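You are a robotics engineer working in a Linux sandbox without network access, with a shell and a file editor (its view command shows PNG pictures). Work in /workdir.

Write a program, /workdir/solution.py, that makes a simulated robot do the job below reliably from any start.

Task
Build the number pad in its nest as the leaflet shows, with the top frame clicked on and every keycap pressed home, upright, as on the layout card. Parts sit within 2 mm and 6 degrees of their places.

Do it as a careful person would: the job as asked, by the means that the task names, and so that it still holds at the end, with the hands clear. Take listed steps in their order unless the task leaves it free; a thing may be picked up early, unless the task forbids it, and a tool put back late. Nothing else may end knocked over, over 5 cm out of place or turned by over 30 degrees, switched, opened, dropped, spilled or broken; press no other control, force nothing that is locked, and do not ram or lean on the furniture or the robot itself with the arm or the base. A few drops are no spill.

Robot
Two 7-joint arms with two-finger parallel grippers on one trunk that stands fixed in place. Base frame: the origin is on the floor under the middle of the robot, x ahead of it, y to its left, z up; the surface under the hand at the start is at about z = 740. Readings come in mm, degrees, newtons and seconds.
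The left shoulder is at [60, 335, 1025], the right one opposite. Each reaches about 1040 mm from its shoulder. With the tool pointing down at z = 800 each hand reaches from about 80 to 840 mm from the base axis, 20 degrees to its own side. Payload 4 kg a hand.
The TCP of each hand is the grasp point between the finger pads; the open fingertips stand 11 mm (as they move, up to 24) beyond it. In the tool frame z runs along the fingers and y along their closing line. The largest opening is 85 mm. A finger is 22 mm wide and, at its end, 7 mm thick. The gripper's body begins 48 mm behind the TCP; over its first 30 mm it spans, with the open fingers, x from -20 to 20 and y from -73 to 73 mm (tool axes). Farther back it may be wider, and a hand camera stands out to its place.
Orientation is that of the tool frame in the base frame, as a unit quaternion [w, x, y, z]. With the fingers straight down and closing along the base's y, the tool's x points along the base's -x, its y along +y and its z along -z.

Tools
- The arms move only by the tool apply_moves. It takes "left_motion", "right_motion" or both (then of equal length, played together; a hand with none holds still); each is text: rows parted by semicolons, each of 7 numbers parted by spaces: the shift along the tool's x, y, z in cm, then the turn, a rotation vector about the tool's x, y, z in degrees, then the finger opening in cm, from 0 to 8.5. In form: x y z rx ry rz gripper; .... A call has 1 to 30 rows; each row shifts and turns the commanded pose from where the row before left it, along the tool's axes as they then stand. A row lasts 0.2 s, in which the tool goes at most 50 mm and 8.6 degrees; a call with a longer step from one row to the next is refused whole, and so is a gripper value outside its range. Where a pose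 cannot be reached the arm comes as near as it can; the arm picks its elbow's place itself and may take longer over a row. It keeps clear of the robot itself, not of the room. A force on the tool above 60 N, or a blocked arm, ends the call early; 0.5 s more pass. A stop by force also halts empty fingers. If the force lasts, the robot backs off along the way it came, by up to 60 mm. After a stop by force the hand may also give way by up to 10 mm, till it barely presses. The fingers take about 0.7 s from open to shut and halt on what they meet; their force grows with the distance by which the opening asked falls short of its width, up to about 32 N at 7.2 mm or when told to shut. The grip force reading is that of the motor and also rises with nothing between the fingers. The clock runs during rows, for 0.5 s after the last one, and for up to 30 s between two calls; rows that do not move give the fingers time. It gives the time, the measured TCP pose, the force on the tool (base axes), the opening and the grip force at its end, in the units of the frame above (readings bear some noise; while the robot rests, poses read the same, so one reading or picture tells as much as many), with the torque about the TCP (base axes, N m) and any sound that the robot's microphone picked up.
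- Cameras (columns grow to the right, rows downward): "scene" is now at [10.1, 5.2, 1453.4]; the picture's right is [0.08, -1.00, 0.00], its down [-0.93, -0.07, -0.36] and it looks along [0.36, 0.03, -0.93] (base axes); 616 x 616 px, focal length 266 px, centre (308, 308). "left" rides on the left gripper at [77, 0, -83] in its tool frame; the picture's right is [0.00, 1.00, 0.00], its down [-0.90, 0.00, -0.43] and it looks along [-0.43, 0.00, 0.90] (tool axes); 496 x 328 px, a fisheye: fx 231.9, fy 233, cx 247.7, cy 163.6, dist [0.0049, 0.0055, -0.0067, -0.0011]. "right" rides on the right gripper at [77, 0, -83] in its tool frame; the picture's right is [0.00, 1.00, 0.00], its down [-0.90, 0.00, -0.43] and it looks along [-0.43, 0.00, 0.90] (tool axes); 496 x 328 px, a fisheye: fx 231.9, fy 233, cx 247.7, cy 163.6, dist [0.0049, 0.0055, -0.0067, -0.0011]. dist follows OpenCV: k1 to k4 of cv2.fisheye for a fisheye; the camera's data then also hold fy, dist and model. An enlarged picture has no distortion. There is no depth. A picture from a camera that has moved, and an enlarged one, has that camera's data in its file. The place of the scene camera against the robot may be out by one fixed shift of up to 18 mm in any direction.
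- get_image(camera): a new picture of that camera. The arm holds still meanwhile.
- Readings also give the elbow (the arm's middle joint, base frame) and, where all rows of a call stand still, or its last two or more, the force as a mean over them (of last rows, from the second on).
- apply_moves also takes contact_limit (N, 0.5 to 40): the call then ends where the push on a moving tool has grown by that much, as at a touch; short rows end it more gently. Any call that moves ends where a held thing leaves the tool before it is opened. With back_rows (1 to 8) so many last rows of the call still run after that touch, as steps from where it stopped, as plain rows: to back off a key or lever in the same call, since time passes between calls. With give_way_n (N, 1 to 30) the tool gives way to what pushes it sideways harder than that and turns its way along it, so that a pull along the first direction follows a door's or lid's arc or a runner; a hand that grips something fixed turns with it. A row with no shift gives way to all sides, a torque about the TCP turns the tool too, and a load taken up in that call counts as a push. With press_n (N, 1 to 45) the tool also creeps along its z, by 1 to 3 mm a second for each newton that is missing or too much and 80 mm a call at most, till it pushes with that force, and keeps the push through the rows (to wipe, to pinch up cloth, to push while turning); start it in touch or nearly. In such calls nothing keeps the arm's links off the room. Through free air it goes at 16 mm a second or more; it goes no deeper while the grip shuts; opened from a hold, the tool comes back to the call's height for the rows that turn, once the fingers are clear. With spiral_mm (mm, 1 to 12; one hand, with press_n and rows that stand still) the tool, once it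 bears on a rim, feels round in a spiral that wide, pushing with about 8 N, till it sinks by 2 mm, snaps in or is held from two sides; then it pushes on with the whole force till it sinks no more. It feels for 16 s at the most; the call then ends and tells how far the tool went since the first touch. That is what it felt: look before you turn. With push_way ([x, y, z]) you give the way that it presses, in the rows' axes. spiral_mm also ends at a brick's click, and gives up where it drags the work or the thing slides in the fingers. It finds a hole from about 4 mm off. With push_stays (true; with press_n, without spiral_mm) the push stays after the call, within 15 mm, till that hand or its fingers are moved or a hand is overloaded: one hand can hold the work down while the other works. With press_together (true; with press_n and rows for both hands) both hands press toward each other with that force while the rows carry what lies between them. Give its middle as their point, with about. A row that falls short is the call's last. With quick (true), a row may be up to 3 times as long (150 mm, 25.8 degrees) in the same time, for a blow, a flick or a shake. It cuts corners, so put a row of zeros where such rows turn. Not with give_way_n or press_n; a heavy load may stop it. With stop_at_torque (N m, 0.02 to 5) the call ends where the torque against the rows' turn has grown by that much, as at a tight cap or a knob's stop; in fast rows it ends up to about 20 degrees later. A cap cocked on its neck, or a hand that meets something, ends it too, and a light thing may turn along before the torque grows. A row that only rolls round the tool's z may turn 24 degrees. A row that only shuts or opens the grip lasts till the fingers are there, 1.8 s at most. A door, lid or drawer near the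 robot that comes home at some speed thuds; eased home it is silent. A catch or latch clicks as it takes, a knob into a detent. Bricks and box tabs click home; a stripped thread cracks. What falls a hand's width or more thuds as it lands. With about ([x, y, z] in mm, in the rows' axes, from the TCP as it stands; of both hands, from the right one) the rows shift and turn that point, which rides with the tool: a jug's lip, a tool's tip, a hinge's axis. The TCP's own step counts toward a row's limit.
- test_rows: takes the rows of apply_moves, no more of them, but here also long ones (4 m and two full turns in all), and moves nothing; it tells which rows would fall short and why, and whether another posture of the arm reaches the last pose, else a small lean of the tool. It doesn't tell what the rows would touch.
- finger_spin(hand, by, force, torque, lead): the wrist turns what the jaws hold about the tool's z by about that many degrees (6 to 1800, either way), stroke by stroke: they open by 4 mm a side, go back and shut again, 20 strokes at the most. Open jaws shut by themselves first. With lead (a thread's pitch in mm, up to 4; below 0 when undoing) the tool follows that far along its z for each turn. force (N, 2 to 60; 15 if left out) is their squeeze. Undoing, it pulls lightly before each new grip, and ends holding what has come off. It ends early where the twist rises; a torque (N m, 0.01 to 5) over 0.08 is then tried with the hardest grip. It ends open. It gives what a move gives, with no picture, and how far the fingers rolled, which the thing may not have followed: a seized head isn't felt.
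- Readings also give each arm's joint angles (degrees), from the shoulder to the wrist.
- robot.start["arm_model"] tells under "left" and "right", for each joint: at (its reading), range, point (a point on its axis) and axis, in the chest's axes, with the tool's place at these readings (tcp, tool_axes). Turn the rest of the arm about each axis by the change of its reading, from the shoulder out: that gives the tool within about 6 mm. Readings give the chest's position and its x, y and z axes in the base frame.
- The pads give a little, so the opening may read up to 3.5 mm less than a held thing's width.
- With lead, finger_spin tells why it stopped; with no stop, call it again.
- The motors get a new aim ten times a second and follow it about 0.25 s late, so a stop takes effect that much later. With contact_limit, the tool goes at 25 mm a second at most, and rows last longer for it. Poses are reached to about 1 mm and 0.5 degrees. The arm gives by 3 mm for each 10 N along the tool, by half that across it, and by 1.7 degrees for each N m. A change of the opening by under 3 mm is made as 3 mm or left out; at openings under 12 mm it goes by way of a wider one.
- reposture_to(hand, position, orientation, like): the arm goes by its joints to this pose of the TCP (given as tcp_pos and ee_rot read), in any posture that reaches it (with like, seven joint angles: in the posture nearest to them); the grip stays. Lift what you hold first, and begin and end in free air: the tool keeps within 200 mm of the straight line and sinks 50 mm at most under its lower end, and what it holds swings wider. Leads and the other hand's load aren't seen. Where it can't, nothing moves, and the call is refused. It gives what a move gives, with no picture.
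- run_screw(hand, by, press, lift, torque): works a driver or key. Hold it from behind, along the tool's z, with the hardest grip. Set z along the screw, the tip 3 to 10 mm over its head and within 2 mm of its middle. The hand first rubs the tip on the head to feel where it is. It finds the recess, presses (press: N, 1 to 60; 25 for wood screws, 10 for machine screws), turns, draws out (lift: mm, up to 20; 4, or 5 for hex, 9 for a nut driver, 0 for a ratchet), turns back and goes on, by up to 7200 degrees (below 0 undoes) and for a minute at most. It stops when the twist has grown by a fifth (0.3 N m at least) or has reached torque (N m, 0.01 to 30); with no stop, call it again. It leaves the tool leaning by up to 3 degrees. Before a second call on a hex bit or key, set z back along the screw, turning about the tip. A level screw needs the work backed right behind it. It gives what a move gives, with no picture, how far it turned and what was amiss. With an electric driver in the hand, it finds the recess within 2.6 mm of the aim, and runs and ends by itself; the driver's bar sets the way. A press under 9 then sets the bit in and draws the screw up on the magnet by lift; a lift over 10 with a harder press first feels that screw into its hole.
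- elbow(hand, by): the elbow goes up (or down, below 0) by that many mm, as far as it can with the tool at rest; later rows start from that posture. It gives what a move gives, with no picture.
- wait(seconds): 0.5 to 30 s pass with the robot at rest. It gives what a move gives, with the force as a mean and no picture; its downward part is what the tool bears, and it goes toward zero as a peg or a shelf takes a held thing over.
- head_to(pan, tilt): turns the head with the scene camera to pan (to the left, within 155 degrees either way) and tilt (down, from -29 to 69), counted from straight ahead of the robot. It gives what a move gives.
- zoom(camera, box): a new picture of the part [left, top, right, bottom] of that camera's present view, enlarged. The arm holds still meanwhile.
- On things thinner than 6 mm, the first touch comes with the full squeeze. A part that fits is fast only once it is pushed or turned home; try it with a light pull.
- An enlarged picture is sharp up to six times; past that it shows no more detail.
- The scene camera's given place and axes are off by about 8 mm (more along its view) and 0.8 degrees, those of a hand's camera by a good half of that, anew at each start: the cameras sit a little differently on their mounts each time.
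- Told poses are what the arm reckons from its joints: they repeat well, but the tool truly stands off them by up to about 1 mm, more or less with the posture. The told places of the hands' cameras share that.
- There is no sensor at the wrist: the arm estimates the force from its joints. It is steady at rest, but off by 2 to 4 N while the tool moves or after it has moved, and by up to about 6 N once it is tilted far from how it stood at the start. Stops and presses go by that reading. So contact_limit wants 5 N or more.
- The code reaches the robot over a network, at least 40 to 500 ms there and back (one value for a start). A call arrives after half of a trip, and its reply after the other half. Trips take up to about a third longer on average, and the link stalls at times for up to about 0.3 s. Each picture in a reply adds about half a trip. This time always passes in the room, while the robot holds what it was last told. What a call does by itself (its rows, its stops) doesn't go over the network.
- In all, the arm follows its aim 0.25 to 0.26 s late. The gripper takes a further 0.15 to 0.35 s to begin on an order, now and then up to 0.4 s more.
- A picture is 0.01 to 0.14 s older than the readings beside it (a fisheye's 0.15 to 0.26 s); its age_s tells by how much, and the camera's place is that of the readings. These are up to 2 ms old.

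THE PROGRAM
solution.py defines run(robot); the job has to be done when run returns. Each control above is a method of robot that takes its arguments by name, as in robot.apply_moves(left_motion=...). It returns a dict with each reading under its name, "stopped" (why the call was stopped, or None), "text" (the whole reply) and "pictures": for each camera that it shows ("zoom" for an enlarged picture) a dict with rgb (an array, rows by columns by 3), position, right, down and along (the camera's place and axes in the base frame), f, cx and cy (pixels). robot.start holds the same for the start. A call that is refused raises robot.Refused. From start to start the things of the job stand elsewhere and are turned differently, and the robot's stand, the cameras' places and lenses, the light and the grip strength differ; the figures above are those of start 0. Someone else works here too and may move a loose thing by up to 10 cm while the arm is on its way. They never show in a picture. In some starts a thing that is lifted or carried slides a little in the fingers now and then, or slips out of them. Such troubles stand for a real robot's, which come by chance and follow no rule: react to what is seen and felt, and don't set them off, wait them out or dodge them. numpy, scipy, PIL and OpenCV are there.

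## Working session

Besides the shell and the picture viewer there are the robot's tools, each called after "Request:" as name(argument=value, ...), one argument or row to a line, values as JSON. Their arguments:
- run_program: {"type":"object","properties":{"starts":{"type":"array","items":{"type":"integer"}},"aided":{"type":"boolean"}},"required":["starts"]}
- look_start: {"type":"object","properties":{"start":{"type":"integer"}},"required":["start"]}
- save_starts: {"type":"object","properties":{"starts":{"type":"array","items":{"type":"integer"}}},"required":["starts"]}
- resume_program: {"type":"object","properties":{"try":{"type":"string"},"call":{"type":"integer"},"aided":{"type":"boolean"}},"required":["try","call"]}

Start 0 reads:
t: 0.0
left_tcp_pos: [426.4, 170.1, 1091.2]
left_ee_rot: [-0.001, 0.0, 1.0, 0.0]
left_contact_force: [0.0, 0.0, 0.0]
left_torque: [0.0, 0.0, 0.0]
left_opening: 85.3
left_finger_force: 0.1
left_joint angles: [4.2, 13.7, -25.0, 83.7, 5.8, 83.9, 150.7]
left_elbow: [158.0, 329.0, 1433.9]
right_tcp_pos: [432.5, -155.0, 1061.4]
right_ee_rot: [0.0, 0.0, 1.0, 0.0]
right_contact_force: [0.0, 0.0, 0.0]
right_torque: [0.0, 0.0, 0.0]
right_opening: 85.3
right_finger_force: 0.0
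right_joint angles: [-5.7, 19.0, -42.8, 86.0, 13.0, 80.0, 142.2]
right_elbow: [192.1, -350.0, 1424.0]
chest position: [-0.1, 0.0, 1024.8]
chest axes: [[1.0, 0.0, 0.0], [0.0, 1.0, 0.0], [0.0, 0.0, 1.0]]
head pan, tilt: [4.6, 68.8]
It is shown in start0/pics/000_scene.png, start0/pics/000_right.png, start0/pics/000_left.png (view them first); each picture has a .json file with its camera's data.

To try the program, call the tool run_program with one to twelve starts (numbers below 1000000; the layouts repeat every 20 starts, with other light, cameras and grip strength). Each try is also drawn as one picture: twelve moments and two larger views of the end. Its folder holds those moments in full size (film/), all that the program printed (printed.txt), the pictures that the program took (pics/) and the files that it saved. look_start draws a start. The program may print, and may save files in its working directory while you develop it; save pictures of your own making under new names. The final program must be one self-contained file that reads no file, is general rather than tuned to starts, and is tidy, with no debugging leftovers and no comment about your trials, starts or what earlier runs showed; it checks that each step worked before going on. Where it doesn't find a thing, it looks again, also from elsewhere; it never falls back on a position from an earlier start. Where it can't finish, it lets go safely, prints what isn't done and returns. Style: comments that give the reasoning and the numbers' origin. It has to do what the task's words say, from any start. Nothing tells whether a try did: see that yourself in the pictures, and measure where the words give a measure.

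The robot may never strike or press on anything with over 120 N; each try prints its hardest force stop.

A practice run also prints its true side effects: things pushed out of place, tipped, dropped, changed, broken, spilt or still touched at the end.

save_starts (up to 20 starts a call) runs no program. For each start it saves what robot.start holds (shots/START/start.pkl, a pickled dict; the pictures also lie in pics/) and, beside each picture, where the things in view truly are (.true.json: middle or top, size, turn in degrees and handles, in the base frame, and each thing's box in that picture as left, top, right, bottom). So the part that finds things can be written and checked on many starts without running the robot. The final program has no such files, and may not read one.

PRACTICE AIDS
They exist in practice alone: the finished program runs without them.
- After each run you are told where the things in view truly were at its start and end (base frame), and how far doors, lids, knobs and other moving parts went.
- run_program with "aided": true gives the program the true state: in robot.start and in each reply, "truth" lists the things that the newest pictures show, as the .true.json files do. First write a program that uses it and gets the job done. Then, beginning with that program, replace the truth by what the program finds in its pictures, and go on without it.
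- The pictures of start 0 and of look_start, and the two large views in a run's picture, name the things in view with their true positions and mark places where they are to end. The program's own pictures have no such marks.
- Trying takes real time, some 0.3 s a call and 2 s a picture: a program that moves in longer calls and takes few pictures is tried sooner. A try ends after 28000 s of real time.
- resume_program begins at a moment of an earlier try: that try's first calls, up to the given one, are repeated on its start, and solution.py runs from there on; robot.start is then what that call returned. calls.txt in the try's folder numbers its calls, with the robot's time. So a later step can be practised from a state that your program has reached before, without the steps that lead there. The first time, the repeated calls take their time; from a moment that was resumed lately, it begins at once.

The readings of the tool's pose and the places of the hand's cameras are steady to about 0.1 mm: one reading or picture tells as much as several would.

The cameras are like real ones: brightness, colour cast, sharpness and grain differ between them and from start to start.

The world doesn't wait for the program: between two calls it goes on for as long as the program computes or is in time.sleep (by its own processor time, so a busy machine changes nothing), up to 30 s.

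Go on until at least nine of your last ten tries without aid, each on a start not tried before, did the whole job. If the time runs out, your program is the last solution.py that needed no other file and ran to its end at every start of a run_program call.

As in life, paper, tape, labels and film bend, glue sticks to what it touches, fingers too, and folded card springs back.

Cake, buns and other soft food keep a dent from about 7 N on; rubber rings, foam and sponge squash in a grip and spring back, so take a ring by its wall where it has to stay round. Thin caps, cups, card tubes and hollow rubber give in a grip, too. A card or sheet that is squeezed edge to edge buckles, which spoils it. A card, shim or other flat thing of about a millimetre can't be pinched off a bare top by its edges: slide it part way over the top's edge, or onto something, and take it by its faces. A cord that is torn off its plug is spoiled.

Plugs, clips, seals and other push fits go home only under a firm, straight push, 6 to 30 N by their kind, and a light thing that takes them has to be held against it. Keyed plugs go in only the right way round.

```bash
cd /workdir; ls -laR . | head -60; cat start0/pics/*.json; nproc; free -g; python3 -V; pip list 2>/dev/null
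```

```text
.:
total 16
drwxr-xr-x  4 agent agent 4096 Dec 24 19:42 .
drwxr-xr-x 22 root  root  4096 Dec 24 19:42 ..
drwxr-xr-x  2 agent agent 4096 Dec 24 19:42 pics
drwxr-xr-x  3 agent agent 4096 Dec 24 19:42 start0

./pics:
total 8
drwxr-xr-x 2 agent agent 4096 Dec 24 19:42 .
drwxr-xr-x 4 agent agent 4096 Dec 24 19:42 ..

./start0:
total 12
drwxr-xr-x 3 agent agent 4096 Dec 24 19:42 .
drwxr-xr-x 4 agent agent 4096 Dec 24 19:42 ..
drwxr-xr-x 2 agent agent 4096 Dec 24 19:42 pics

./start0/pics:
total 1008
drwxr-xr-x 2 agent agent   4096 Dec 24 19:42 .
drwxr-xr-x 3 agent agent   4096 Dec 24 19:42 ..
-rw-r--r-- 1 agent agent    271 Jan  1  1970 000_left.json
-rw-r--r-- 1 agent agent 247662 Jan  1  1970 000_left.png
-rw-r--r-- 1 agent agent    270 Jan  1  1970 000_right.json
-rw-r--r-- 1 agent agent 250088 Jan  1  1970 000_right.png
-rw-r--r-- 1 agent agent    191 Jan  1  1970 000_scene.json
-rw-r--r-- 1 agent agent 504486 Jan  1  1970 000_scene.png
{"position": [349.9, 170.2, 1175.3], "right": [-0.0013, 1.0, -0.001], "down": [0.9034, 0.0015, 0.4288], "along": [0.4288, -0.0004, -0.9034], "f": 231.9, "cx": 247.7, "cy": 163.6, "fy": 233.0, "dist": [0.0049, 0.0055, -0.0067, -0.0011], "model": "fisheye", "age_s": 0.196}{"position": [355.5, -155.3, 1144.1], "right": [-0.0016, 1.0, -0.0003], "down": [0.903, 0.0017, 0.4296], "along": [0.4296, 0.0004, -0.903], "f": 231.9, "cx": 247.7, "cy": 163.6, "fy": 233.0, "dist": [0.0049, 0.0055, -0.0067, -0.0011], "model": "fisheye", "age_s": 0.158}{"position": [10.1, 5.2, 1453.4], "right": [0.0795, -0.9968, 0.0], "down": [-0.9291, -0.0741, -0.3624], "along": [0.3612, 0.0288, -0.932], "f": 266.3, "cx": 308.0, "cy": 308.0, "age_s": 0.04}2
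               total        used        free      shared  buff/cache   available
Mem:               3           0           3           0           0           3
Swap:              0           0           0
Python 3.13.15
```

View /workdir/start0/pics/000_scene.png

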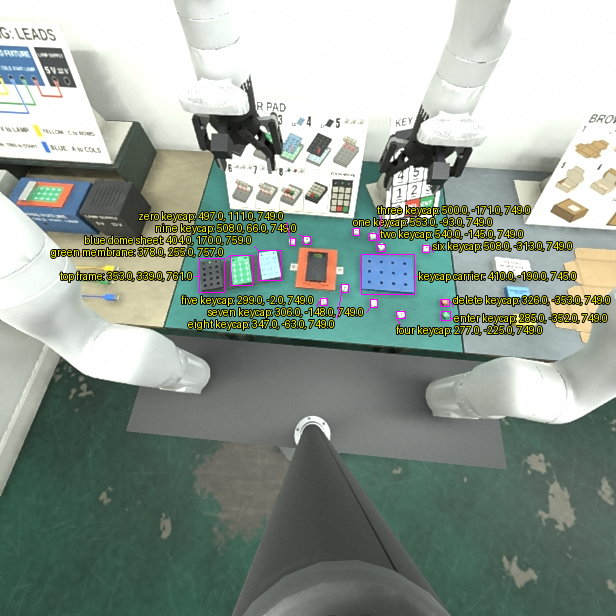

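View /workdir/start0/pics/000_right.png

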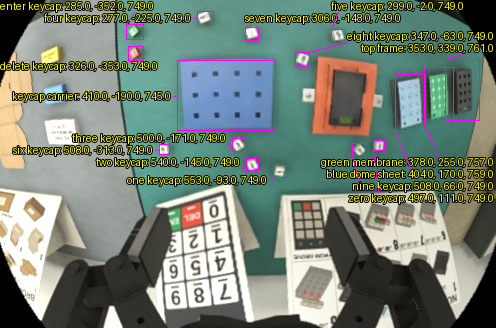

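View /workdir/start0/pics/000_left.png

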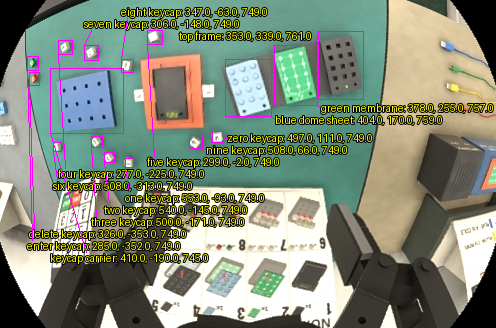

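Request:
save_starts(
  starts=[0,1,2,3,4,5,6,7,8,9,10,11,12,13,14,15,16,17,18,19],
)

```text
shots/0: start.pkl, pics/000_scene.true.json, pics/000_right.true.json, pics/000_left.true.json
shots/1: start.pkl, pics/000_scene.true.json, pics/000_right.true.json, pics/000_left.true.json
shots/2: start.pkl, pics/000_scene.true.json, pics/000_right.true.json, pics/000_left.true.json
shots/3: start.pkl, pics/000_scene.true.json, pics/000_right.true.json, pics/000_left.true.json
shots/4: start.pkl, pics/000_scene.true.json, pics/000_right.true.json, pics/000_left.true.json
shots/5: start.pkl, pics/000_scene.true.json, pics/000_right.true.json, pics/000_left.true.json
shots/6: start.pkl, pics/000_scene.true.json, pics/000_right.true.json, pics/000_left.true.json
shots/7: start.pkl, pics/000_scene.true.json, pics/000_right.true.json, pics/000_left.true.json
shots/8: start.pkl, pics/000_scene.true.json, pics/000_right.true.json, pics/000_left.true.json
shots/9: start.pkl, pics/000_scene.true.json, pics/000_right.true.json, pics/000_left.true.json
shots/10: start.pkl, pics/000_scene.true.json, pics/000_right.true.json, pics/000_left.true.json
shots/11: start.pkl, pics/000_scene.true.json, pics/000_right.true.json, pics/000_left.true.json
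shots/12: start.pkl, pics/000_scene.true.json, pics/000_right.true.json, pics/000_left.true.json
shots/13: start.pkl, pics/000_scene.true.json, pics/000_right.true.json, pics/000_left.true.json
shots/14: start.pkl, pics/000_scene.true.json, pics/000_right.true.json, pics/000_left.true.json
shots/15: start.pkl, pics/000_scene.true.json, pics/000_right.true.json, pics/000_left.true.json
shots/16: start.pkl, pics/000_scene.true.json, pics/000_right.true.json, pics/000_left.true.json
shots/17: start.pkl, pics/000_scene.true.json, pics/000_right.true.json, pics/000_left.true.json
shots/18: start.pkl, pics/000_scene.true.json, pics/000_right.true.json, pics/000_left.true.json
shots/19: start.pkl, pics/000_scene.true.json, pics/000_right.true.json, pics/000_left.true.json
```

```bash
cd /workdir; ls -R shots | head -40; cat shots/0/pics/*scene*.true.json; python3 -c "
import cv2, numpy, scipy, PIL; print(cv2.__version__, numpy.__version__, scipy.__version__, PIL.__version__)"; python3 -c "import torch" ; python3 -c "import sklearn"; python3 -c "import matplotlib"; fc-list | head
```

```text
shots:
0
1
10
11
12
13
14
15
16
17
18
19
2
3
4
5
6
7
8
9

shots/0:
pics
start.pkl

shots/0/pics:
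000_left.json
000_left.png
000_left.true.json
000_right.json
000_right.png
000_right.true.json
000_scene.json
000_scene.png
000_scene.true.json

shots/1:
pics
start.pkl
{"time_s": 0.0, "things": [{"name": "green membrane", "centre": [378.0, 255.0, 757.0], "size": [57.0, 94.0, 1.0], "yaw": -73.0, "tilt": 0, "foot_top_z": [757.0, 758.0], "box": [230, 255, 252, 285]}, {"name": "blue dome sheet", "centre": [404.0, 170.0, 759.0], "size": [57.0, 94.0, 4.0], "yaw": -73.0, "tilt": 0, "foot_top_z": [757.0, 761.0], "box": [258, 250, 281, 280]}, {"name": "top frame", "centre": [353.0, 339.0, 761.0], "size": [63.0, 100.0, 9.0], "yaw": -73.0, "tilt": 0, "foot_top_z": [757.0, 766.0], "box": [199, 258, 224, 292]}, {"name": "seven keycap", "centre": [306.0, -148.0, 749.0], "size": [18.0, 18.0, 18.0], "yaw": -71.0, "tilt": 0, "foot_top_z": [740.0, 757.0], "box": [370, 299, 377, 307]}, {"name": "eight keycap", "centre": [347.0, -63.0, 749.0], "size": [18.0, 18.0, 18.0], "yaw": 72.0, "tilt": 0, "foot_top_z": [740.0, 757.0], "box": [341, 284, 348, 292]}, {"name": "nine keycap", "centre": [508.0, 66.0, 749.0], "size": [18.0, 18.0, 18.0], "yaw": 140.0, "tilt": 0, "foot_top_z": [740.0, 757.0], "box": [303, 236, 310, 244]}, {"name": "four keycap", "centre": [277.0, -225.0, 749.0], "size": [18.0, 18.0, 18.0], "yaw": -160.0, "tilt": 0, "foot_top_z": [740.0, 757.0], "box": [396, 311, 405, 318]}, {"name": "five keycap", "centre": [299.0, -2.0, 749.0], "size": [18.0, 18.0, 18.0], "yaw": 108.0, "tilt": 0, "foot_top_z": [740.0, 757.0], "box": [320, 298, 327, 305]}, {"name": "six keycap", "centre": [508.0, -313.0, 749.0], "size": [18.0, 18.0, 18.0], "yaw": 91.0, "tilt": 0, "foot_top_z": [740.0, 757.0], "box": [422, 245, 429, 252]}, {"name": "one keycap", "centre": [553.0, -93.0, 749.0], "size": [18.0,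 18.0, 18.0], "yaw": 171.0, "tilt": 0, "foot_top_z": [740.0, 757.0], "box": [353, 228, 359, 235]}, {"name": "two keycap", "centre": [540.0, -145.0, 749.0], "size": [18.0, 18.0, 18.0], "yaw": 114.0, "tilt": 0, "foot_top_z": [740.0, 757.0], "box": [369, 233, 376, 240]}, {"name": "three keycap", "centre": [500.0, -171.0, 749.0], "size": [18.0, 18.0, 18.0], "yaw": 121.0, "tilt": 0, "foot_top_z": [740.0, 757.0], "box": [377, 244, 385, 251]}, {"name": "zero keycap", "centre": [497.0, 111.0, 749.0], "size": [18.0, 18.0, 18.0], "yaw": -83.0, "tilt": 0, "foot_top_z": [740.0, 757.0], "box": [290, 238, 295, 245]}, {"name": "delete keycap", "centre": [326.0, -353.0, 749.0], "size": [18.0, 18.0, 18.0], "yaw": -156.0, "tilt": 0, "foot_top_z": [740.0, 757.0], "box": [440, 299, 449, 306]}, {"name": "enter keycap", "centre": [285.0, -352.0, 749.0], "size": [18.0, 18.0, 18.0], "yaw": -146.0, "tilt": 0, "foot_top_z": [740.0, 757.0], "box": [441, 311, 450, 320]}, {"name": "keycap carrier", "centre": [410.0, -190.0, 745.0], "size": [156.0, 120.0, 11.0], "yaw": -90.0, "tilt": 0, "foot_top_z": [740.0, 751.0], "box": [361, 254, 414, 294]}]}4.12.0 2.3.5 1.16.1 12.3.0Traceback (most recent call last):
  File "<string>", line 1, in <module>
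    import torch
ModuleNotFoundError: No module named 'torch'
Traceback (most recent call last):
  File "<string>", line 1, in <module>
    import sklearn
ModuleNotFoundError: No module named 'sklearn'
Traceback (most recent call last):
  File "<string>", line 1, in <module>
    import matplotlib
ModuleNotFoundError: No module named 'matplotlib'
bash: fc-list: command not found
```

```bash
cd /workdir; python3 -c "
import pickle, json
s=pickle.load(open('shots/0/start.pkl','rb'))
for k,v in s.items():
    if k=='pictures':
        for c,p in v.items(): print(c,{a:(b if a!='rgb' else b.shape) for a,b in p.items()})
    else: print(k, repr(v))
for i in range(20):
    t=json.load(open(f'shots/{i}/pics/000_scene.true.json'))
    s=pickle.load(open(f'shots/{i}/start.pkl','rb'))
    print(i, s['left_tcp_pos'], s['right_tcp_pos'], s['chest position'] if 'chest position' in s else None, s['pictures']['scene']['position'], s['pictures']['scene']['f'])
    print('   ', [(x['name'].split()[0], x['centre'], x['yaw']) for x in t['things']])
"
python3 -c "
from PIL import Image
for j in range(2):
    im=Image.new('RGB',(400*4,250*3))
    for i in range(10):
        a=Image.open(f'shots/{j*10+i}/pics/000_scene.png').crop((108,110,508,360))
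        im.paste(a,((i%4)*400,(i//4)*250))
    im.save(f'pics/m{j}.png')
"
```

```text
stopped None
text 't: 0.0\nleft_tcp_pos: [426.4, 170.1, 1091.2]\nleft_ee_rot: [-0.001, 0.0, 1.0, 0.0]\nleft_contact_force: [0.0, 0.0, 0.0]\nleft_torque: [0.0, 0.0, 0.0]\nleft_opening: 85.3\nleft_finger_force: 0.1\nleft_joint angles: [4.2, 13.7, -25.0, 83.7, 5.8, 83.9, 150.7]\nleft_elbow: [158.0, 329.0, 1433.9]\nright_tcp_pos: [432.5, -155.0, 1061.4]\nright_ee_rot: [0.0, 0.0, 1.0, 0.0]\nright_contact_force: [0.0, 0.0, 0.0]\nright_torque: [0.0, 0.0, 0.0]\nright_opening: 85.3\nright_finger_force: 0.0\nright_joint angles: [-5.7, 19.0, -42.8, 86.0, 13.0, 80.0, 142.2]\nright_elbow: [192.1, -350.0, 1424.0]\nchest position: [-0.1, 0.0, 1024.8]\nchest axes: [[1.0, 0.0, 0.0], [0.0, 1.0, 0.0], [0.0, 0.0, 1.0]]\nhead pan, tilt: [4.6, 68.8]'
t 0.0
left_tcp_pos [426.4, 170.1, 1091.2]
left_ee_rot [-0.001, 0.0, 1.0, 0.0]
left_contact_force [0.0, 0.0, 0.0]
left_torque [0.0, 0.0, 0.0]
left_opening 85.3
left_finger_force 0.1
left_joint angles [4.2, 13.7, -25.0, 83.7, 5.8, 83.9, 150.7]
left_elbow [158.0, 329.0, 1433.9]
right_tcp_pos [432.5, -155.0, 1061.4]
right_ee_rot [0.0, 0.0, 1.0, 0.0]
right_contact_force [0.0, 0.0, 0.0]
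right_torque [0.0, 0.0, 0.0]
right_opening 85.3
right_finger_force 0.0
right_joint angles [-5.7, 19.0, -42.8, 86.0, 13.0, 80.0, 142.2]
right_elbow [192.1, -350.0, 1424.0]
chest position [-0.1, 0.0, 1024.8]
chest axes [[1.0, 0.0, 0.0], [0.0, 1.0, 0.0], [0.0, 0.0, 1.0]]
head pan, tilt [4.6, 68.8]
scene {'position': array([  10.1,    5.2, 1453.4]), 'right': array([ 0.0795, -0.9968,  0.    ]), 'down': array([-0.9291, -0.0741, -0.3624]), 'along': array([ 0.3612,  0.0288, -0.932 ]), 'f': 266.3, 'cx': 308.0, 'cy': 308.0, 'age_s': 0.04, 'rgb': (616, 616, 3)}
right {'position': array([ 355.5, -155.3, 1144.1]), 'right': array([-1.6e-03,  1.0e+00, -3.0e-04]), 'down': array([0.903 , 0.0017, 0.4296]), 'along': array([ 4.296e-01,  4.000e-04, -9.030e-01]), 'f': 231.9, 'cx': 247.7, 'cy': 163.6, 'fy': 233.0, 'dist': array([ 0.0049,  0.0055, -0.0067, -0.0011]), 'model': 'fisheye', 'age_s': 0.158, 'rgb': (328, 496, 3)}
left {'position': array([ 349.9,  170.2, 1175.3]), 'right': array([-0.0013,  1.    , -0.001 ]), 'down': array([0.9034, 0.0015, 0.4288]), 'along': array([ 4.288e-01, -4.000e-04, -9.034e-01]), 'f': 231.9, 'cx': 247.7, 'cy': 163.6, 'fy': 233.0, 'dist': array([ 0.0049,  0.0055, -0.0067, -0.0011]), 'model': 'fisheye', 'age_s': 0.196, 'rgb': (328, 496, 3)}
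arm_model {'left': {'at': [4.24, 13.75, -25.02, 83.74, 5.75, 83.87, 150.75], 'range': [[-175.0, 175.0], [-126.0, 126.0], [-175.0, 175.0], [2.0, 145.0], [-175.0, 175.0], [-117.0, 117.0], [-175.0, 175.0]], 'point': [[60.0, 330.0, -128.4], [60.4, 335.4, 0.0], [110.7, 338.0, 204.4], [157.5, 328.8, 409.4], [335.3, 221.9, 387.5], [427.0, 170.3, 376.0], [426.7, 170.1, 208.6]], 'axis': [[0.0, 0.0, -1.0], [0.074, 0.9973, 0.0], [0.237, -0.0176, 0.9714], [0.4768, 0.8732, -0.1005], [0.8673, -0.486, -0.1081], [0.4888, 0.8724, -0.0008], [-0.0016, -0.0001, -1.0]], 'slides': [False, False, False, False, False, False, False], 'tcp': [426.5, 170.1, 66.5], 'tool_axes': [[-1.0, 0.0001, 0.0016], [0.0001, 1.0, -0.0001], [-0.0016, -0.0001, -1.0]]}, 'right': {'at': [-5.66, 19.04, -42.76, 86.01, 12.95, 80.04, 142.21], 'range': [[-175.0, 175.0], [-126.0, 126.0], [-175.0, 175.0], [2.0, 145.0], [-175.0, 175.0], [-117.0, 117.0], [-175.0, 175.0]], 'point': [[60.0, -330.0, -128.4], [59.5, -335.4, 0.0], [127.2, -348.5, 198.9], [191.9, -350.2, 399.1], [350.5, -219.3, 364.4], [432.8, -155.2, 346.1], [432.6, -155.0, 178.6]], 'axis': [[0.0, 0.0, 1.0], [0.0986, 0.9951, 0.0], [-0.3247, 0.0322, -0.9453], [-0.5663, 0.7939, 0.2215], [-0.7783, -0.6036, 0.1732], [-0.6127, 0.7903, 0.0008], [0.0007, -0.0004, 1.0]], 'slides': [False, False, False, False, False, False, False], 'tcp': [432.5, -155.0, 36.6], 'tool_axes': [[-1.0, 0.0001, 0.0007], [0.0001, 1.0, 0.0004], [-0.0007, 0.0004, -1.0]]}}
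0 [426.4, 170.1, 1091.2] [432.5, -155.0, 1061.4] [-0.1, 0.0, 1024.8] [  10.1    5.2 1453.4] 266.3
    [('green', [378.0, 255.0, 757.0], -73.0), ('blue', [404.0, 170.0, 759.0], -73.0), ('top', [353.0, 339.0, 761.0], -73.0), ('seven', [306.0, -148.0, 749.0], -71.0), ('eight', [347.0, -63.0, 749.0], 72.0), ('nine', [508.0, 66.0, 749.0], 140.0), ('four', [277.0, -225.0, 749.0], -160.0), ('five', [299.0, -2.0, 749.0], 108.0), ('six', [508.0, -313.0, 749.0], 91.0), ('one', [553.0, -93.0, 749.0], 171.0), ('two', [540.0, -145.0, 749.0], 114.0), ('three', [500.0, -171.0, 749.0], 121.0), ('zero', [497.0, 111.0, 749.0], -83.0), ('delete', [326.0, -353.0, 749.0], -156.0), ('enter', [285.0, -352.0, 749.0], -146.0), ('keycap', [410.0, -190.0, 745.0], -90.0)]
1 [498.2, 216.9, 1049.4] [441.5, -128.5, 1074.1] [0.2, 0.0, 1024.9] [   8.6   14.8 1453.5] 268.4
    [('green', [425.0, 309.0, 757.0], -66.0), ('blue', [461.0, 228.0, 759.0], -66.0), ('top', [390.0, 389.0, 761.0], -66.0), ('seven', [310.0, 73.0, 749.0], -122.0), ('eight', [497.0, -45.0, 749.0], -29.0), ('nine', [288.0, 226.0, 749.0], 60.0), ('four', [448.0, -294.0, 749.0], -67.0), ('five', [522.0, 5.0, 749.0], 54.0), ('six', [272.0, 132.0, 749.0], 106.0), ('one', [360.0, -23.0, 749.0], -118.0), ('two', [539.0, 93.0, 749.0], 151.0), ('three', [284.0, -70.0, 749.0], 16.0), ('zero', [536.0, 44.0, 749.0], 71.0), ('delete', [318.0, -302.0, 749.0], -62.0), ('enter', [504.0, -200.0, 749.0], -56.0), ('leaflet', [674.0, 167.0, 873.0], -89.0)]
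2 [375.8, 13.0, 1055.8] [541.2, -430.0, 991.0] [-0.1, 0.0, 1024.7] [  25.7   -9.7 1466. ] 236.2
    [('green', [500.0, 182.0, 757.0], -61.0), ('blue', [543.0, 105.0, 759.0], -61.0), ('top', [458.0, 259.0, 761.0], -61.0), ('seven', [595.0, -235.0, 749.0], 36.0), ('eight', [587.0, -124.0, 749.0], -74.0), ('nine', [538.0, -176.0, 749.0], -139.0), ('four', [307.0, 5.0, 749.0], -175.0), ('five', [271.0, -218.0, 749.0], 96.0), ('six', [311.0, -261.0, 749.0], -4.0), ('one', [587.0, -382.0, 749.0], -100.0), ('two', [430.0, -190.0, 749.0], 19.0), ('three', [380.0, -407.0, 749.0], 107.0), ('zero', [558.0, -335.0, 749.0], -141.0), ('delete', [554.0, -241.0, 749.0], -171.0), ('enter', [325.0, -187.0, 749.0], -27.0), ('key', [747.0, -348.0, 873.0], -69.0)]
3 [423.7, 178.3, 1074.7] [482.7, -249.1, 1049.9] [-0.0, -0.1, 1024.8] [  19.9   -4.8 1460.6] 316.2
    [('green', [576.0, 240.0, 757.0], -81.0), ('blue', [590.0, 153.0, 759.0], -81.0), ('top', [563.0, 327.0, 761.0], -81.0), ('seven', [623.0, -132.0, 749.0], 145.0), ('eight', [342.0, -336.0, 749.0], 143.0), ('nine', [478.0, 94.0, 749.0], -180.0), ('four', [574.0, -125.0, 749.0], 12.0), ('five', [480.0, -376.0, 749.0], -135.0), ('six', [433.0, 100.0, 749.0], 34.0), ('one', [347.0, -279.0, 749.0], 93.0), ('two', [370.0, 37.0, 749.0], -118.0), ('three', [620.0, -184.0, 749.0], 134.0), ('zero', [618.0, 44.0, 749.0], 65.0), ('delete', [395.0, -23.0, 749.0], 1.0), ('enter', [621.0, -7.0, 749.0], -150.0), ('keycap', [510.0, -240.0, 745.0], -90.0)]
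4 [427.3, 168.1, 1085.1] [479.6, -256.5, 1038.0] [-0.0, -0.0, 1024.9] [3.3100e+01 1.1000e+00 1.4729e+03] 268.2
    [('green', [415.0, 297.0, 757.0], -78.0), ('blue', [432.0, 211.0, 759.0], -78.0), ('top', [397.0, 383.0, 761.0], -78.0), ('seven', [536.0, -24.0, 749.0], 124.0), ('eight', [519.0, -262.0, 749.0], 39.0), ('nine', [585.0, -14.0, 749.0], 38.0), ('four', [265.0, -169.0, 749.0], -46.0), ('five', [239.0, 39.0, 749.0], 166.0), ('six', [243.0, 86.0, 749.0], -133.0), ('one', [402.0, -276.0, 749.0], 19.0), ('two', [214.0, -119.0, 749.0], 14.0), ('three', [307.0, 59.0, 749.0], 10.0), ('zero', [526.0, -111.0, 749.0], -33.0), ('delete', [250.0, -76.0, 749.0], 179.0), ('enter', [295.0, -302.0, 749.0], -127.0), ('key', [679.0, -183.0, 873.0], -102.0)]
5 [507.4, 194.8, 1007.5] [517.3, -166.6, 997.3] [0.2, -0.1, 1024.9] [  39.3   -0.  1480.1] 297.6
    [('green', [522.0, 289.0, 757.0], -96.0), ('blue', [513.0, 202.0, 759.0], -96.0), ('top', [532.0, 377.0, 761.0], -96.0), ('seven', [660.0, 162.0, 749.0], -3.0), ('eight', [373.0, -90.0, 749.0], 113.0), ('nine', [506.0, -323.0, 749.0], 82.0), ('four', [672.0, 15.0, 749.0], -28.0), ('five', [724.0, 7.0, 749.0], 130.0), ('six', [389.0, 20.0, 749.0], -140.0), ('one', [432.0, -144.0, 749.0], -163.0), ('two', [718.0, -117.0, 749.0], 139.0), ('three', [564.0, -304.0, 749.0], 76.0), ('zero', [396.0, -286.0, 749.0], -161.0), ('delete', [665.0, -321.0, 749.0], -93.0), ('enter', [669.0, -61.0, 749.0], 80.0), ('keycap', [560.0, -190.0, 745.0], -90.0)]
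6 [452.3, 82.9, 1033.1] [472.9, -266.9, 1014.5] [0.1, -0.0, 1024.7] [  12.7   -7.1 1455.3] 270.6
    [('green', [468.0, 198.0, 757.0], -93.0), ('blue', [464.0, 110.0, 759.0], -93.0), ('top', [472.0, 286.0, 761.0], -93.0), ('seven', [315.0, -208.0, 749.0], 39.0), ('eight', [311.0, -143.0, 749.0], 83.0), ('nine', [297.0, -279.0, 749.0], -157.0), ('four', [304.0, -56.0, 749.0], 131.0), ('five', [562.0, -63.0, 749.0], 142.0), ('six', [282.0, 69.0, 749.0], 166.0), ('one', [375.0, -207.0, 749.0], 171.0), ('two', [285.0, -383.0, 749.0], 143.0), ('three', [567.0, 10.0, 749.0], 110.0), ('zero', [524.0, 28.0, 749.0], 36.0), ('delete', [569.0, -262.0, 749.0], -136.0), ('enter', [533.0, -177.0, 749.0], 148.0), ('keycap', [460.0, -290.0, 745.0], -90.0)]
7 [481.2, 252.2, 1008.6] [495.5, -224.9, 1058.3] [0.1, 0.2, 1024.8] [  40.    11.5 1482. ] 289.4
    [('green', [431.0, 246.0, 757.0], -95.0), ('blue', [424.0, 159.0, 759.0], -95.0), ('top', [439.0, 334.0, 761.0], -95.0), ('seven', [610.0, 59.0, 749.0], 14.0), ('eight', [364.0, -114.0, 749.0], 16.0), ('nine', [643.0, -149.0, 749.0], -127.0), ('four', [376.0, 9.0, 749.0], 65.0), ('five', [377.0, -224.0, 749.0], -146.0), ('six', [575.0, -121.0, 749.0], -95.0), ('one', [419.0, -234.0, 749.0], -54.0), ('two', [564.0, 148.0, 749.0], -30.0), ('three', [615.0, -97.0, 749.0], 138.0), ('zero', [403.0, -55.0, 749.0], 51.0), ('delete', [441.0, -124.0, 749.0], 127.0), ('enter', [632.0, 20.0, 749.0], -123.0), ('parts', [431.0, 246.0, 748.0], -95.0)]
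8 [523.3, 145.3, 1024.1] [464.5, -282.6, 1088.7] [-0.0, -0.1, 1024.9] [  29.    -2.5 1468.6] 257.4
    [('green', [436.0, 248.0, 757.0], -94.0), ('blue', [429.0, 160.0, 759.0], -94.0), ('top', [442.0, 336.0, 761.0], -94.0), ('seven', [474.0, -258.0, 753.0], 6.0), ('eight', [357.0, -109.0, 749.0], 11.0), ('nine', [646.0, -16.0, 749.0], 88.0), ('four', [358.0, -270.0, 749.0], -74.0), ('five', [643.0, -282.0, 749.0], 24.0), ('six', [394.0, -84.0, 749.0], -103.0), ('one', [358.0, -154.0, 749.0], -156.0), ('two', [554.0, -128.0, 749.0], 72.0), ('three', [614.0, -68.0, 749.0], 140.0), ('zero', [333.0, -31.0, 749.0], -86.0), ('delete', [657.0, -361.0, 749.0], -145.0), ('enter', [649.0, -144.0, 749.0], 4.0), ('parts', [436.0, 248.0, 748.0], -94.0)]
9 [432.8, 155.7, 1062.1] [481.5, -252.2, 1027.5] [0.1, 0.0, 1024.6] [  31.4  -13.1 1472. ] 268.3
    [('green', [343.0, 176.0, 757.0], -71.0), ('blue', [371.0, 93.0, 759.0], -71.0), ('top', [314.0, 259.0, 761.0], -71.0), ('seven', [348.0, -153.0, 749.0], 13.0), ('eight', [436.0, -401.0, 749.0], 78.0), ('nine', [545.0, 47.0, 749.0], -113.0), ('four', [476.0, 33.0, 749.0], -7.0), ('five', [283.0, -261.0, 749.0], 118.0), ('six', [347.0, -67.0, 749.0], 73.0), ('one', [597.0, -160.0, 749.0], 107.0), ('two', [578.0, -450.0, 749.0], -28.0), ('three', [291.0, -86.0, 749.0], -11.0), ('zero', [544.0, -184.0, 749.0], 33.0), ('delete', [572.0, -306.0, 749.0], 90.0), ('enter', [352.0, -376.0, 749.0], -58.0), ('keycap', [460.0, -290.0, 745.0], -90.0)]
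10 [490.8, 233.5, 1014.6] [508.5, -192.3, 988.0] [-0.1, -0.0, 1024.8] [  19.6    4.7 1460.4] 233.9
    [('green', [358.0, 264.0, 757.0], -67.0), ('blue', [392.0, 183.0, 759.0], -67.0), ('top', [323.0, 345.0, 761.0], -67.0), ('seven', [558.0, -216.0, 749.0], -69.0), ('eight', [364.0, -203.0, 749.0], -93.0), ('nine', [331.0, -88.0, 749.0], -148.0), ('four', [645.0, -101.0, 749.0], -119.0), ('five', [535.0, -64.0, 749.0], -147.0), ('six', [470.0, -76.0, 749.0], 159.0), ('one', [305.0, -35.0, 749.0], -105.0), ('two', [333.0, -237.0, 749.0], -40.0), ('three', [521.0, -322.0, 749.0], -26.0), ('zero', [585.0, 13.0, 749.0], 172.0), ('delete', [517.0, 156.0, 749.0], -54.0), ('enter', [446.0, -326.0, 749.0], 98.0), ('keycap', [460.0, -190.0, 745.0], -90.0)]
11 [497.5, 218.1, 1025.3] [485.0, -245.0, 1004.6] [0.1, -0.1, 1025.0] [   9.2   11.6 1453.5] 236.5
    [('green', [514.0, 320.0, 757.0], -90.0), ('blue', [514.0, 232.0, 759.0], -90.0), ('top', [514.0, 408.0, 761.0], -90.0), ('seven', [563.0, -8.0, 749.0], -70.0), ('eight', [426.0, 203.0, 749.0], -15.0), ('nine', [457.0, -316.0, 749.0], 138.0), ('four', [608.0, -279.0, 749.0], -44.0), ('five', [400.0, -293.0, 749.0], 54.0), ('six', [326.0, -42.0, 749.0], 64.0), ('one', [520.0, -27.0, 749.0], 68.0), ('two', [631.0, -169.0, 749.0], -4.0), ('three', [378.0, 44.0, 749.0], -101.0), ('zero', [388.0, -60.0, 749.0], 56.0), ('delete', [601.0, -79.0, 749.0], -96.0), ('enter', [634.0, -121.0, 749.0], 128.0), ('keycap', [510.0, -140.0, 745.0], -90.0)]
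12 [467.7, 277.4, 1087.1] [499.4, -216.3, 1055.6] [-0.0, -0.2, 1024.8] [  31.1   11.8 1471.4] 307.7
    [('green', [488.0, 312.0, 757.0], -105.0), ('blue', [466.0, 227.0, 759.0], -105.0), ('top', [511.0, 397.0, 761.0], -105.0), ('seven', [638.0, -64.0, 749.0], 23.0), ('eight', [631.0, 75.0, 749.0], 168.0), ('nine', [383.0, 11.0, 749.0], -12.0), ('four', [603.0, -158.0, 749.0], 135.0), ('five', [560.0, -291.0, 749.0], 3.0), ('six', [391.0, -50.0, 749.0], -1.0), ('one', [605.0, 180.0, 749.0], -36.0), ('two', [587.0, -110.0, 749.0], 134.0), ('three', [498.0, -253.0, 749.0], 39.0), ('zero', [359.0, -116.0, 749.0], 24.0), ('delete', [333.0, -67.0, 749.0], -116.0), ('enter', [402.0, -257.0, 749.0], -102.0), ('keycap', [510.0, -140.0, 745.0], -90.0)]
13 [538.7, 75.1, 1079.1] [443.0, -315.6, 1059.3] [-0.1, -0.1, 1024.7] [  30.9   -5.3 1470.6] 254.8
    [('green', [549.0, 235.0, 757.0], -59.0), ('blue', [594.0, 160.0, 759.0], -59.0), ('top', [503.0, 311.0, 761.0], -59.0), ('seven', [609.0, -119.0, 749.0], -133.0), ('eight', [335.0, -17.0, 749.0], 42.0), ('nine', [622.0, -180.0, 749.0], 105.0), ('four', [384.0, -249.0, 749.0], -174.0), ('five', [386.0, -43.0, 749.0], 91.0), ('six', [673.0, -35.0, 749.0], 121.0), ('one', [626.0, -225.0, 749.0], -109.0), ('two', [359.0, 69.0, 749.0], 102.0), ('three', [462.0, -378.0, 749.0], -23.0), ('zero', [624.0, -265.0, 749.0], -78.0), ('delete', [446.0, 69.0, 749.0], -155.0), ('enter', [608.0, -314.0, 749.0], -117.0), ('keycap', [510.0, -240.0, 745.0], -90.0)]
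14 [498.0, 217.8, 1046.9] [416.7, -194.7, 1071.3] [-0.1, -0.2, 1024.7] [  10.8    5.1 1454. ] 268.7
    [('green', [471.0, 240.0, 757.0], -94.0), ('blue', [465.0, 152.0, 759.0], -94.0), ('top', [477.0, 328.0, 761.0], -94.0), ('seven', [555.0, -196.0, 749.0], 99.0), ('eight', [323.0, -68.0, 749.0], -86.0), ('nine', [334.0, 62.0, 749.0], -55.0), ('four', [546.0, 46.0, 749.0], 160.0), ('five', [304.0, -118.0, 749.0], 51.0), ('six', [476.0, -356.0, 749.0], -54.0), ('one', [435.0, -132.0, 749.0], 135.0), ('two', [563.0, -5.0, 749.0], 105.0), ('three', [573.0, -94.0, 749.0], -11.0), ('zero', [516.0, -117.0, 749.0], 145.0), ('delete', [385.0, -119.0, 749.0], 24.0), ('enter', [314.0, -188.0, 749.0], -115.0), ('parts', [471.0, 240.0, 748.0], -94.0)]
15 [497.4, 218.0, 1060.9] [489.8, -235.8, 989.9] [-0.1, -0.3, 1024.8] [  12.9   -3.5 1455.2] 244.9
    [('green', [426.0, 238.0, 757.0], -115.0), ('blue', [389.0, 158.0, 759.0], -115.0), ('top', [463.0, 318.0, 761.0], -115.0), ('seven', [501.0, -162.0, 749.0], -122.0), ('eight', [271.0, -243.0, 749.0], -178.0), ('nine', [518.0, -364.0, 749.0], -50.0), ('four', [497.0, -60.0, 748.0], 166.0), ('five', [276.0, -320.0, 749.0], 39.0), ('six', [220.0, 96.0, 749.0], -161.0), ('one', [547.0, 31.0, 749.0], 107.0), ('two', [235.0, -127.0, 749.0], -156.0), ('three', [474.0, 62.0, 749.0], -116.0), ('zero', [517.0, -216.0, 749.0], 143.0), ('delete', [569.0, -81.0, 749.0], -95.0), ('enter', [552.0, -126.0, 749.0], -105.0), ('key', [664.0, -315.0, 873.0], -84.0)]
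16 [442.0, 126.5, 1047.3] [435.0, -325.6, 1066.1] [-0.1, -0.0, 1024.9] [  26.3  -11.7 1466.7] 260.9
    [('green', [445.0, 199.0, 757.0], -88.0), ('blue', [448.0, 111.0, 759.0], -88.0), ('top', [443.0, 287.0, 761.0], -88.0), ('seven', [528.0, -18.0, 749.0], -178.0), ('eight', [251.0, -271.0, 749.0], 156.0), ('nine', [369.0, 28.0, 749.0], -121.0), ('four', [253.0, -318.0, 749.0], 152.0), ('five', [473.0, -169.0, 749.0], 42.0), ('six', [297.0, -268.0, 749.0], -34.0), ('one', [385.0, -158.0, 749.0], 136.0), ('two', [375.0, -430.0, 749.0], -134.0), ('three', [543.0, 88.0, 749.0], 64.0), ('zero', [285.0, -124.0, 749.0], -150.0), ('delete', [518.0, -77.0, 749.0], 59.0), ('enter', [617.0, -180.0, 749.0], -84.0), ('parts', [445.0, 199.0, 748.0], -88.0)]
17 [496.3, 221.3, 1062.1] [525.9, -138.9, 989.0] [-0.1, -0.1, 1024.9] [  11.7   16.7 1455.8] 263.1
    [('green', [483.0, 330.0, 757.0], -99.0), ('blue', [470.0, 243.0, 759.0], -99.0), ('top', [496.0, 417.0, 761.0], -99.0), ('seven', [619.0, -87.0, 749.0], -153.0), ('eight', [620.0, -274.0, 749.0], 114.0), ('nine', [622.0, -3.0, 749.0], 104.0), ('four', [365.0, 102.0, 749.0], 94.0), ('five', [427.0, -27.0, 749.0], 151.0), ('six', [598.0, 46.0, 749.0], -139.0), ('one', [418.0, -204.0, 749.0], -101.0), ('two', [611.0, -142.0, 749.0], 123.0), ('three', [413.0, 149.0, 749.0], -131.0), ('zero', [556.0, -16.0, 749.0], -49.0), ('delete', [404.0, 22.0, 749.0], -59.0), ('enter', [584.0, 192.0, 749.0], 62.0), ('keycap', [510.0, -140.0, 745.0], -90.0)]
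18 [455.6, 63.1, 1092.9] [482.4, -400.1, 1005.3] [0.2, -0.0, 1024.7] [  29.8  -22.4 1472.3] 292.9
    [('green', [413.0, 102.0, 757.0], -76.0), ('blue', [434.0, 16.0, 759.0], -76.0), ('top', [393.0, 187.0, 761.0], -76.0), ('seven', [393.0, -449.0, 749.0], 14.0), ('eight', [326.0, -230.0, 749.0], -99.0), ('nine', [593.0, -391.0, 749.0], -91.0), ('four', [583.0, -108.0, 749.0], 26.0), ('five', [537.0, -254.0, 749.0], -157.0), ('six', [301.0, -410.0, 749.0], 146.0), ('one', [333.0, -95.0, 749.0], -127.0), ('two', [448.0, -483.0, 749.0], 81.0), ('three', [575.0, -150.0, 749.0], -160.0), ('zero', [327.0, -173.0, 749.0], -140.0), ('delete', [526.0, -214.0, 749.0], -99.0), ('enter', [415.0, -244.0, 748.0], -164.0), ('keycap', [460.0, -340.0, 745.0], -90.0)]
19 [508.0, 193.6, 1000.1] [503.7, -203.0, 1007.8] [0.0, -0.0, 1024.8] [  20.9   10.9 1461.9] 319.7
    [('green', [323.0, 271.0, 757.0], -79.0), ('blue', [339.0, 184.0, 759.0], -79.0), ('top', [306.0, 357.0, 761.0], -79.0), ('seven', [532.0, -338.0, 749.0], -52.0), ('eight', [286.0, -66.0, 749.0], -116.0), ('nine', [244.0, -217.0, 749.0], 25.0), ('four', [518.0, 56.0, 749.0], 77.0), ('five', [557.0, -158.0, 749.0], 42.0), ('six', [260.0, 11.0, 749.0], -143.0), ('one', [337.0, -81.0, 749.0], 79.0), ('two', [569.0, -212.0, 749.0], -123.0), ('three', [326.0, -216.0, 749.0], 66.0), ('zero', [553.0, -84.0, 749.0], -176.0), ('delete', [480.0, -59.0, 749.0], -47.0), ('enter', [472.0, 106.0, 748.0], -19.0), ('leaflet', [683.0, 208.0, 873.0], -86.0)]
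```

View /workdir/pics/m0.png

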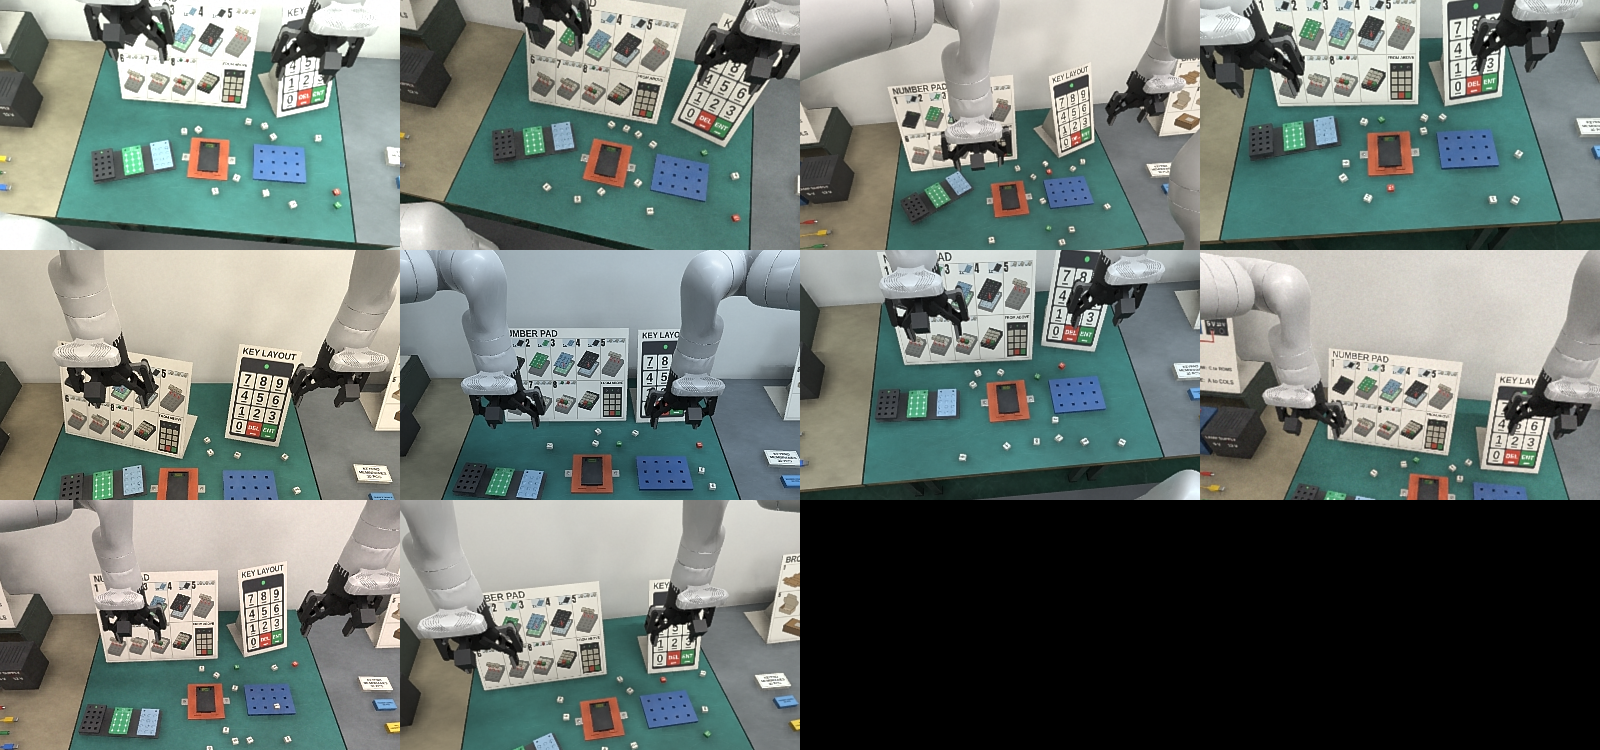

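View /workdir/pics/m1.png

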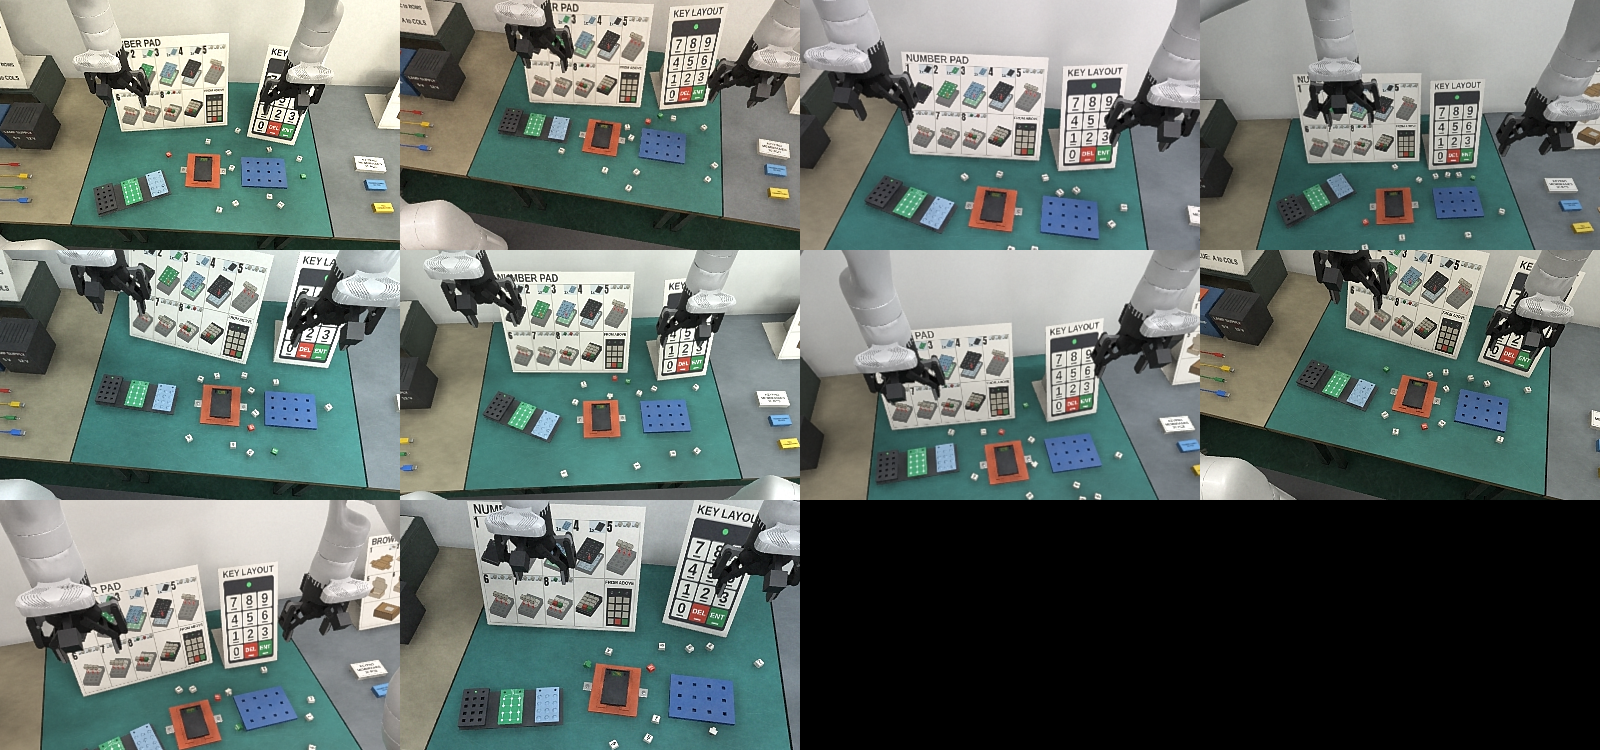

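```bash
cd /workdir; cat > solution.py <<'EOF'
import numpy as np, json, pickle
from scipy.spatial.transform import Rotation as Rot
from PIL import Image

def quatR(q): return Rot.from_quat([q[1],q[2],q[3],q[0]]).as_matrix()
def down(yaw):
    return Rot.from_euler('z',yaw,degrees=True).as_matrix()@np.diag([-1.,1,-1])
def proj(p,X):
    d=np.asarray(X,float)-p['position']
    x,y,z=d@p['right'],d@p['down'],d@p['along']
    if p.get('model')=='fisheye':
        r=np.hypot(x,y); th=np.arctan2(r,z); k=p['dist']
        t=th*(1+k[0]*th**2+k[1]*th**4+k[2]*th**6+k[3]*th**8)
        return np.array([p['cx']+p['f']*t*x/r,p['cy']+p['fy']*t*y/r])
    return np.array([p['cx']+p['f']*x/z,p['cy']+p['f']*y/z])
def run(robot):
    st=dict(robot.start)
    print(json.dumps(st.get('truth'),default=str))
    def move(h,pos,R,g=8.5):
        p0=np.array(st[h+'_tcp_pos']);R0=quatR(st[h+'_ee_rot'])
        rv=Rot.from_matrix(R0.T@R).as_rotvec(degrees=True)
        n=int(max(1,np.ceil(np.linalg.norm(pos-p0)/45),np.ceil(np.linalg.norm(rv)/8)))
        rows=[];Rc=R0
        for i in range(n):
            d=Rc.T@(pos-p0)/n/10
            rows.append(' '.join('%.4f'%v for v in [*d,*(rv/n),g]))
            Rc=Rc@Rot.from_rotvec(rv/n,degrees=True).as_matrix()
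        r=robot.apply_moves(**{h+'_motion':';'.join(rows)})
        st.update(r); print(r['text'], r['pictures'].keys())
        return r
    move('left',np.array([300,480,1050.]),down(0))
    move('right',np.array([300,-480,1050.]),down(0))
    r=robot.get_image(camera='scene'); print(r['text']); print(json.dumps(r.get('truth'),default=str))
    p=r['pictures']['scene']
    def z(cam,p,X,half):
        c=proj(p,X)
        r=robot.zoom(camera=cam,box=[int(c[0]-half),int(c[1]-half),int(c[0]+half),int(c[1]+half)])
        print(r['text'],{k:(v if k!='rgb' else v.shape) for k,v in r['pictures']['zoom'].items()})
        print(json.dumps(r.get('truth'),default=str))
    z('scene',p,[660,70,873],85)
    z('scene',p,[660,-200,873],70)
    z('scene',p,[410,0,750],50)
    z('scene',p,[380,255,750],50)
    move('right',np.array([410,-10,900.]),down(0))
    r=robot.get_image(camera='right');p=r['pictures']['right']
    z('right',p,[410,10,750],100)
    move('right',np.array([410,-10,830.]),down(0))
    r=robot.get_image(camera='right');p=r['pictures']['right']
    z('right',p,[410,10,750],130)
    move('right',np.array([306,-148,830.]),down(0))
    r=robot.get_image(camera='right');p=r['pictures']['right']
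    z('right',p,[306,-148,750],40)
    move('left',np.array([380,255,900.]),down(17))
    r=robot.get_image(camera='left');p=r['pictures']['left']
    z('left',p,[404,170,757],70)
    z('left',p,[378,255,757],70)
    z('left',p,[353,339,757],70)
EOF
```

```text
(no output)
```

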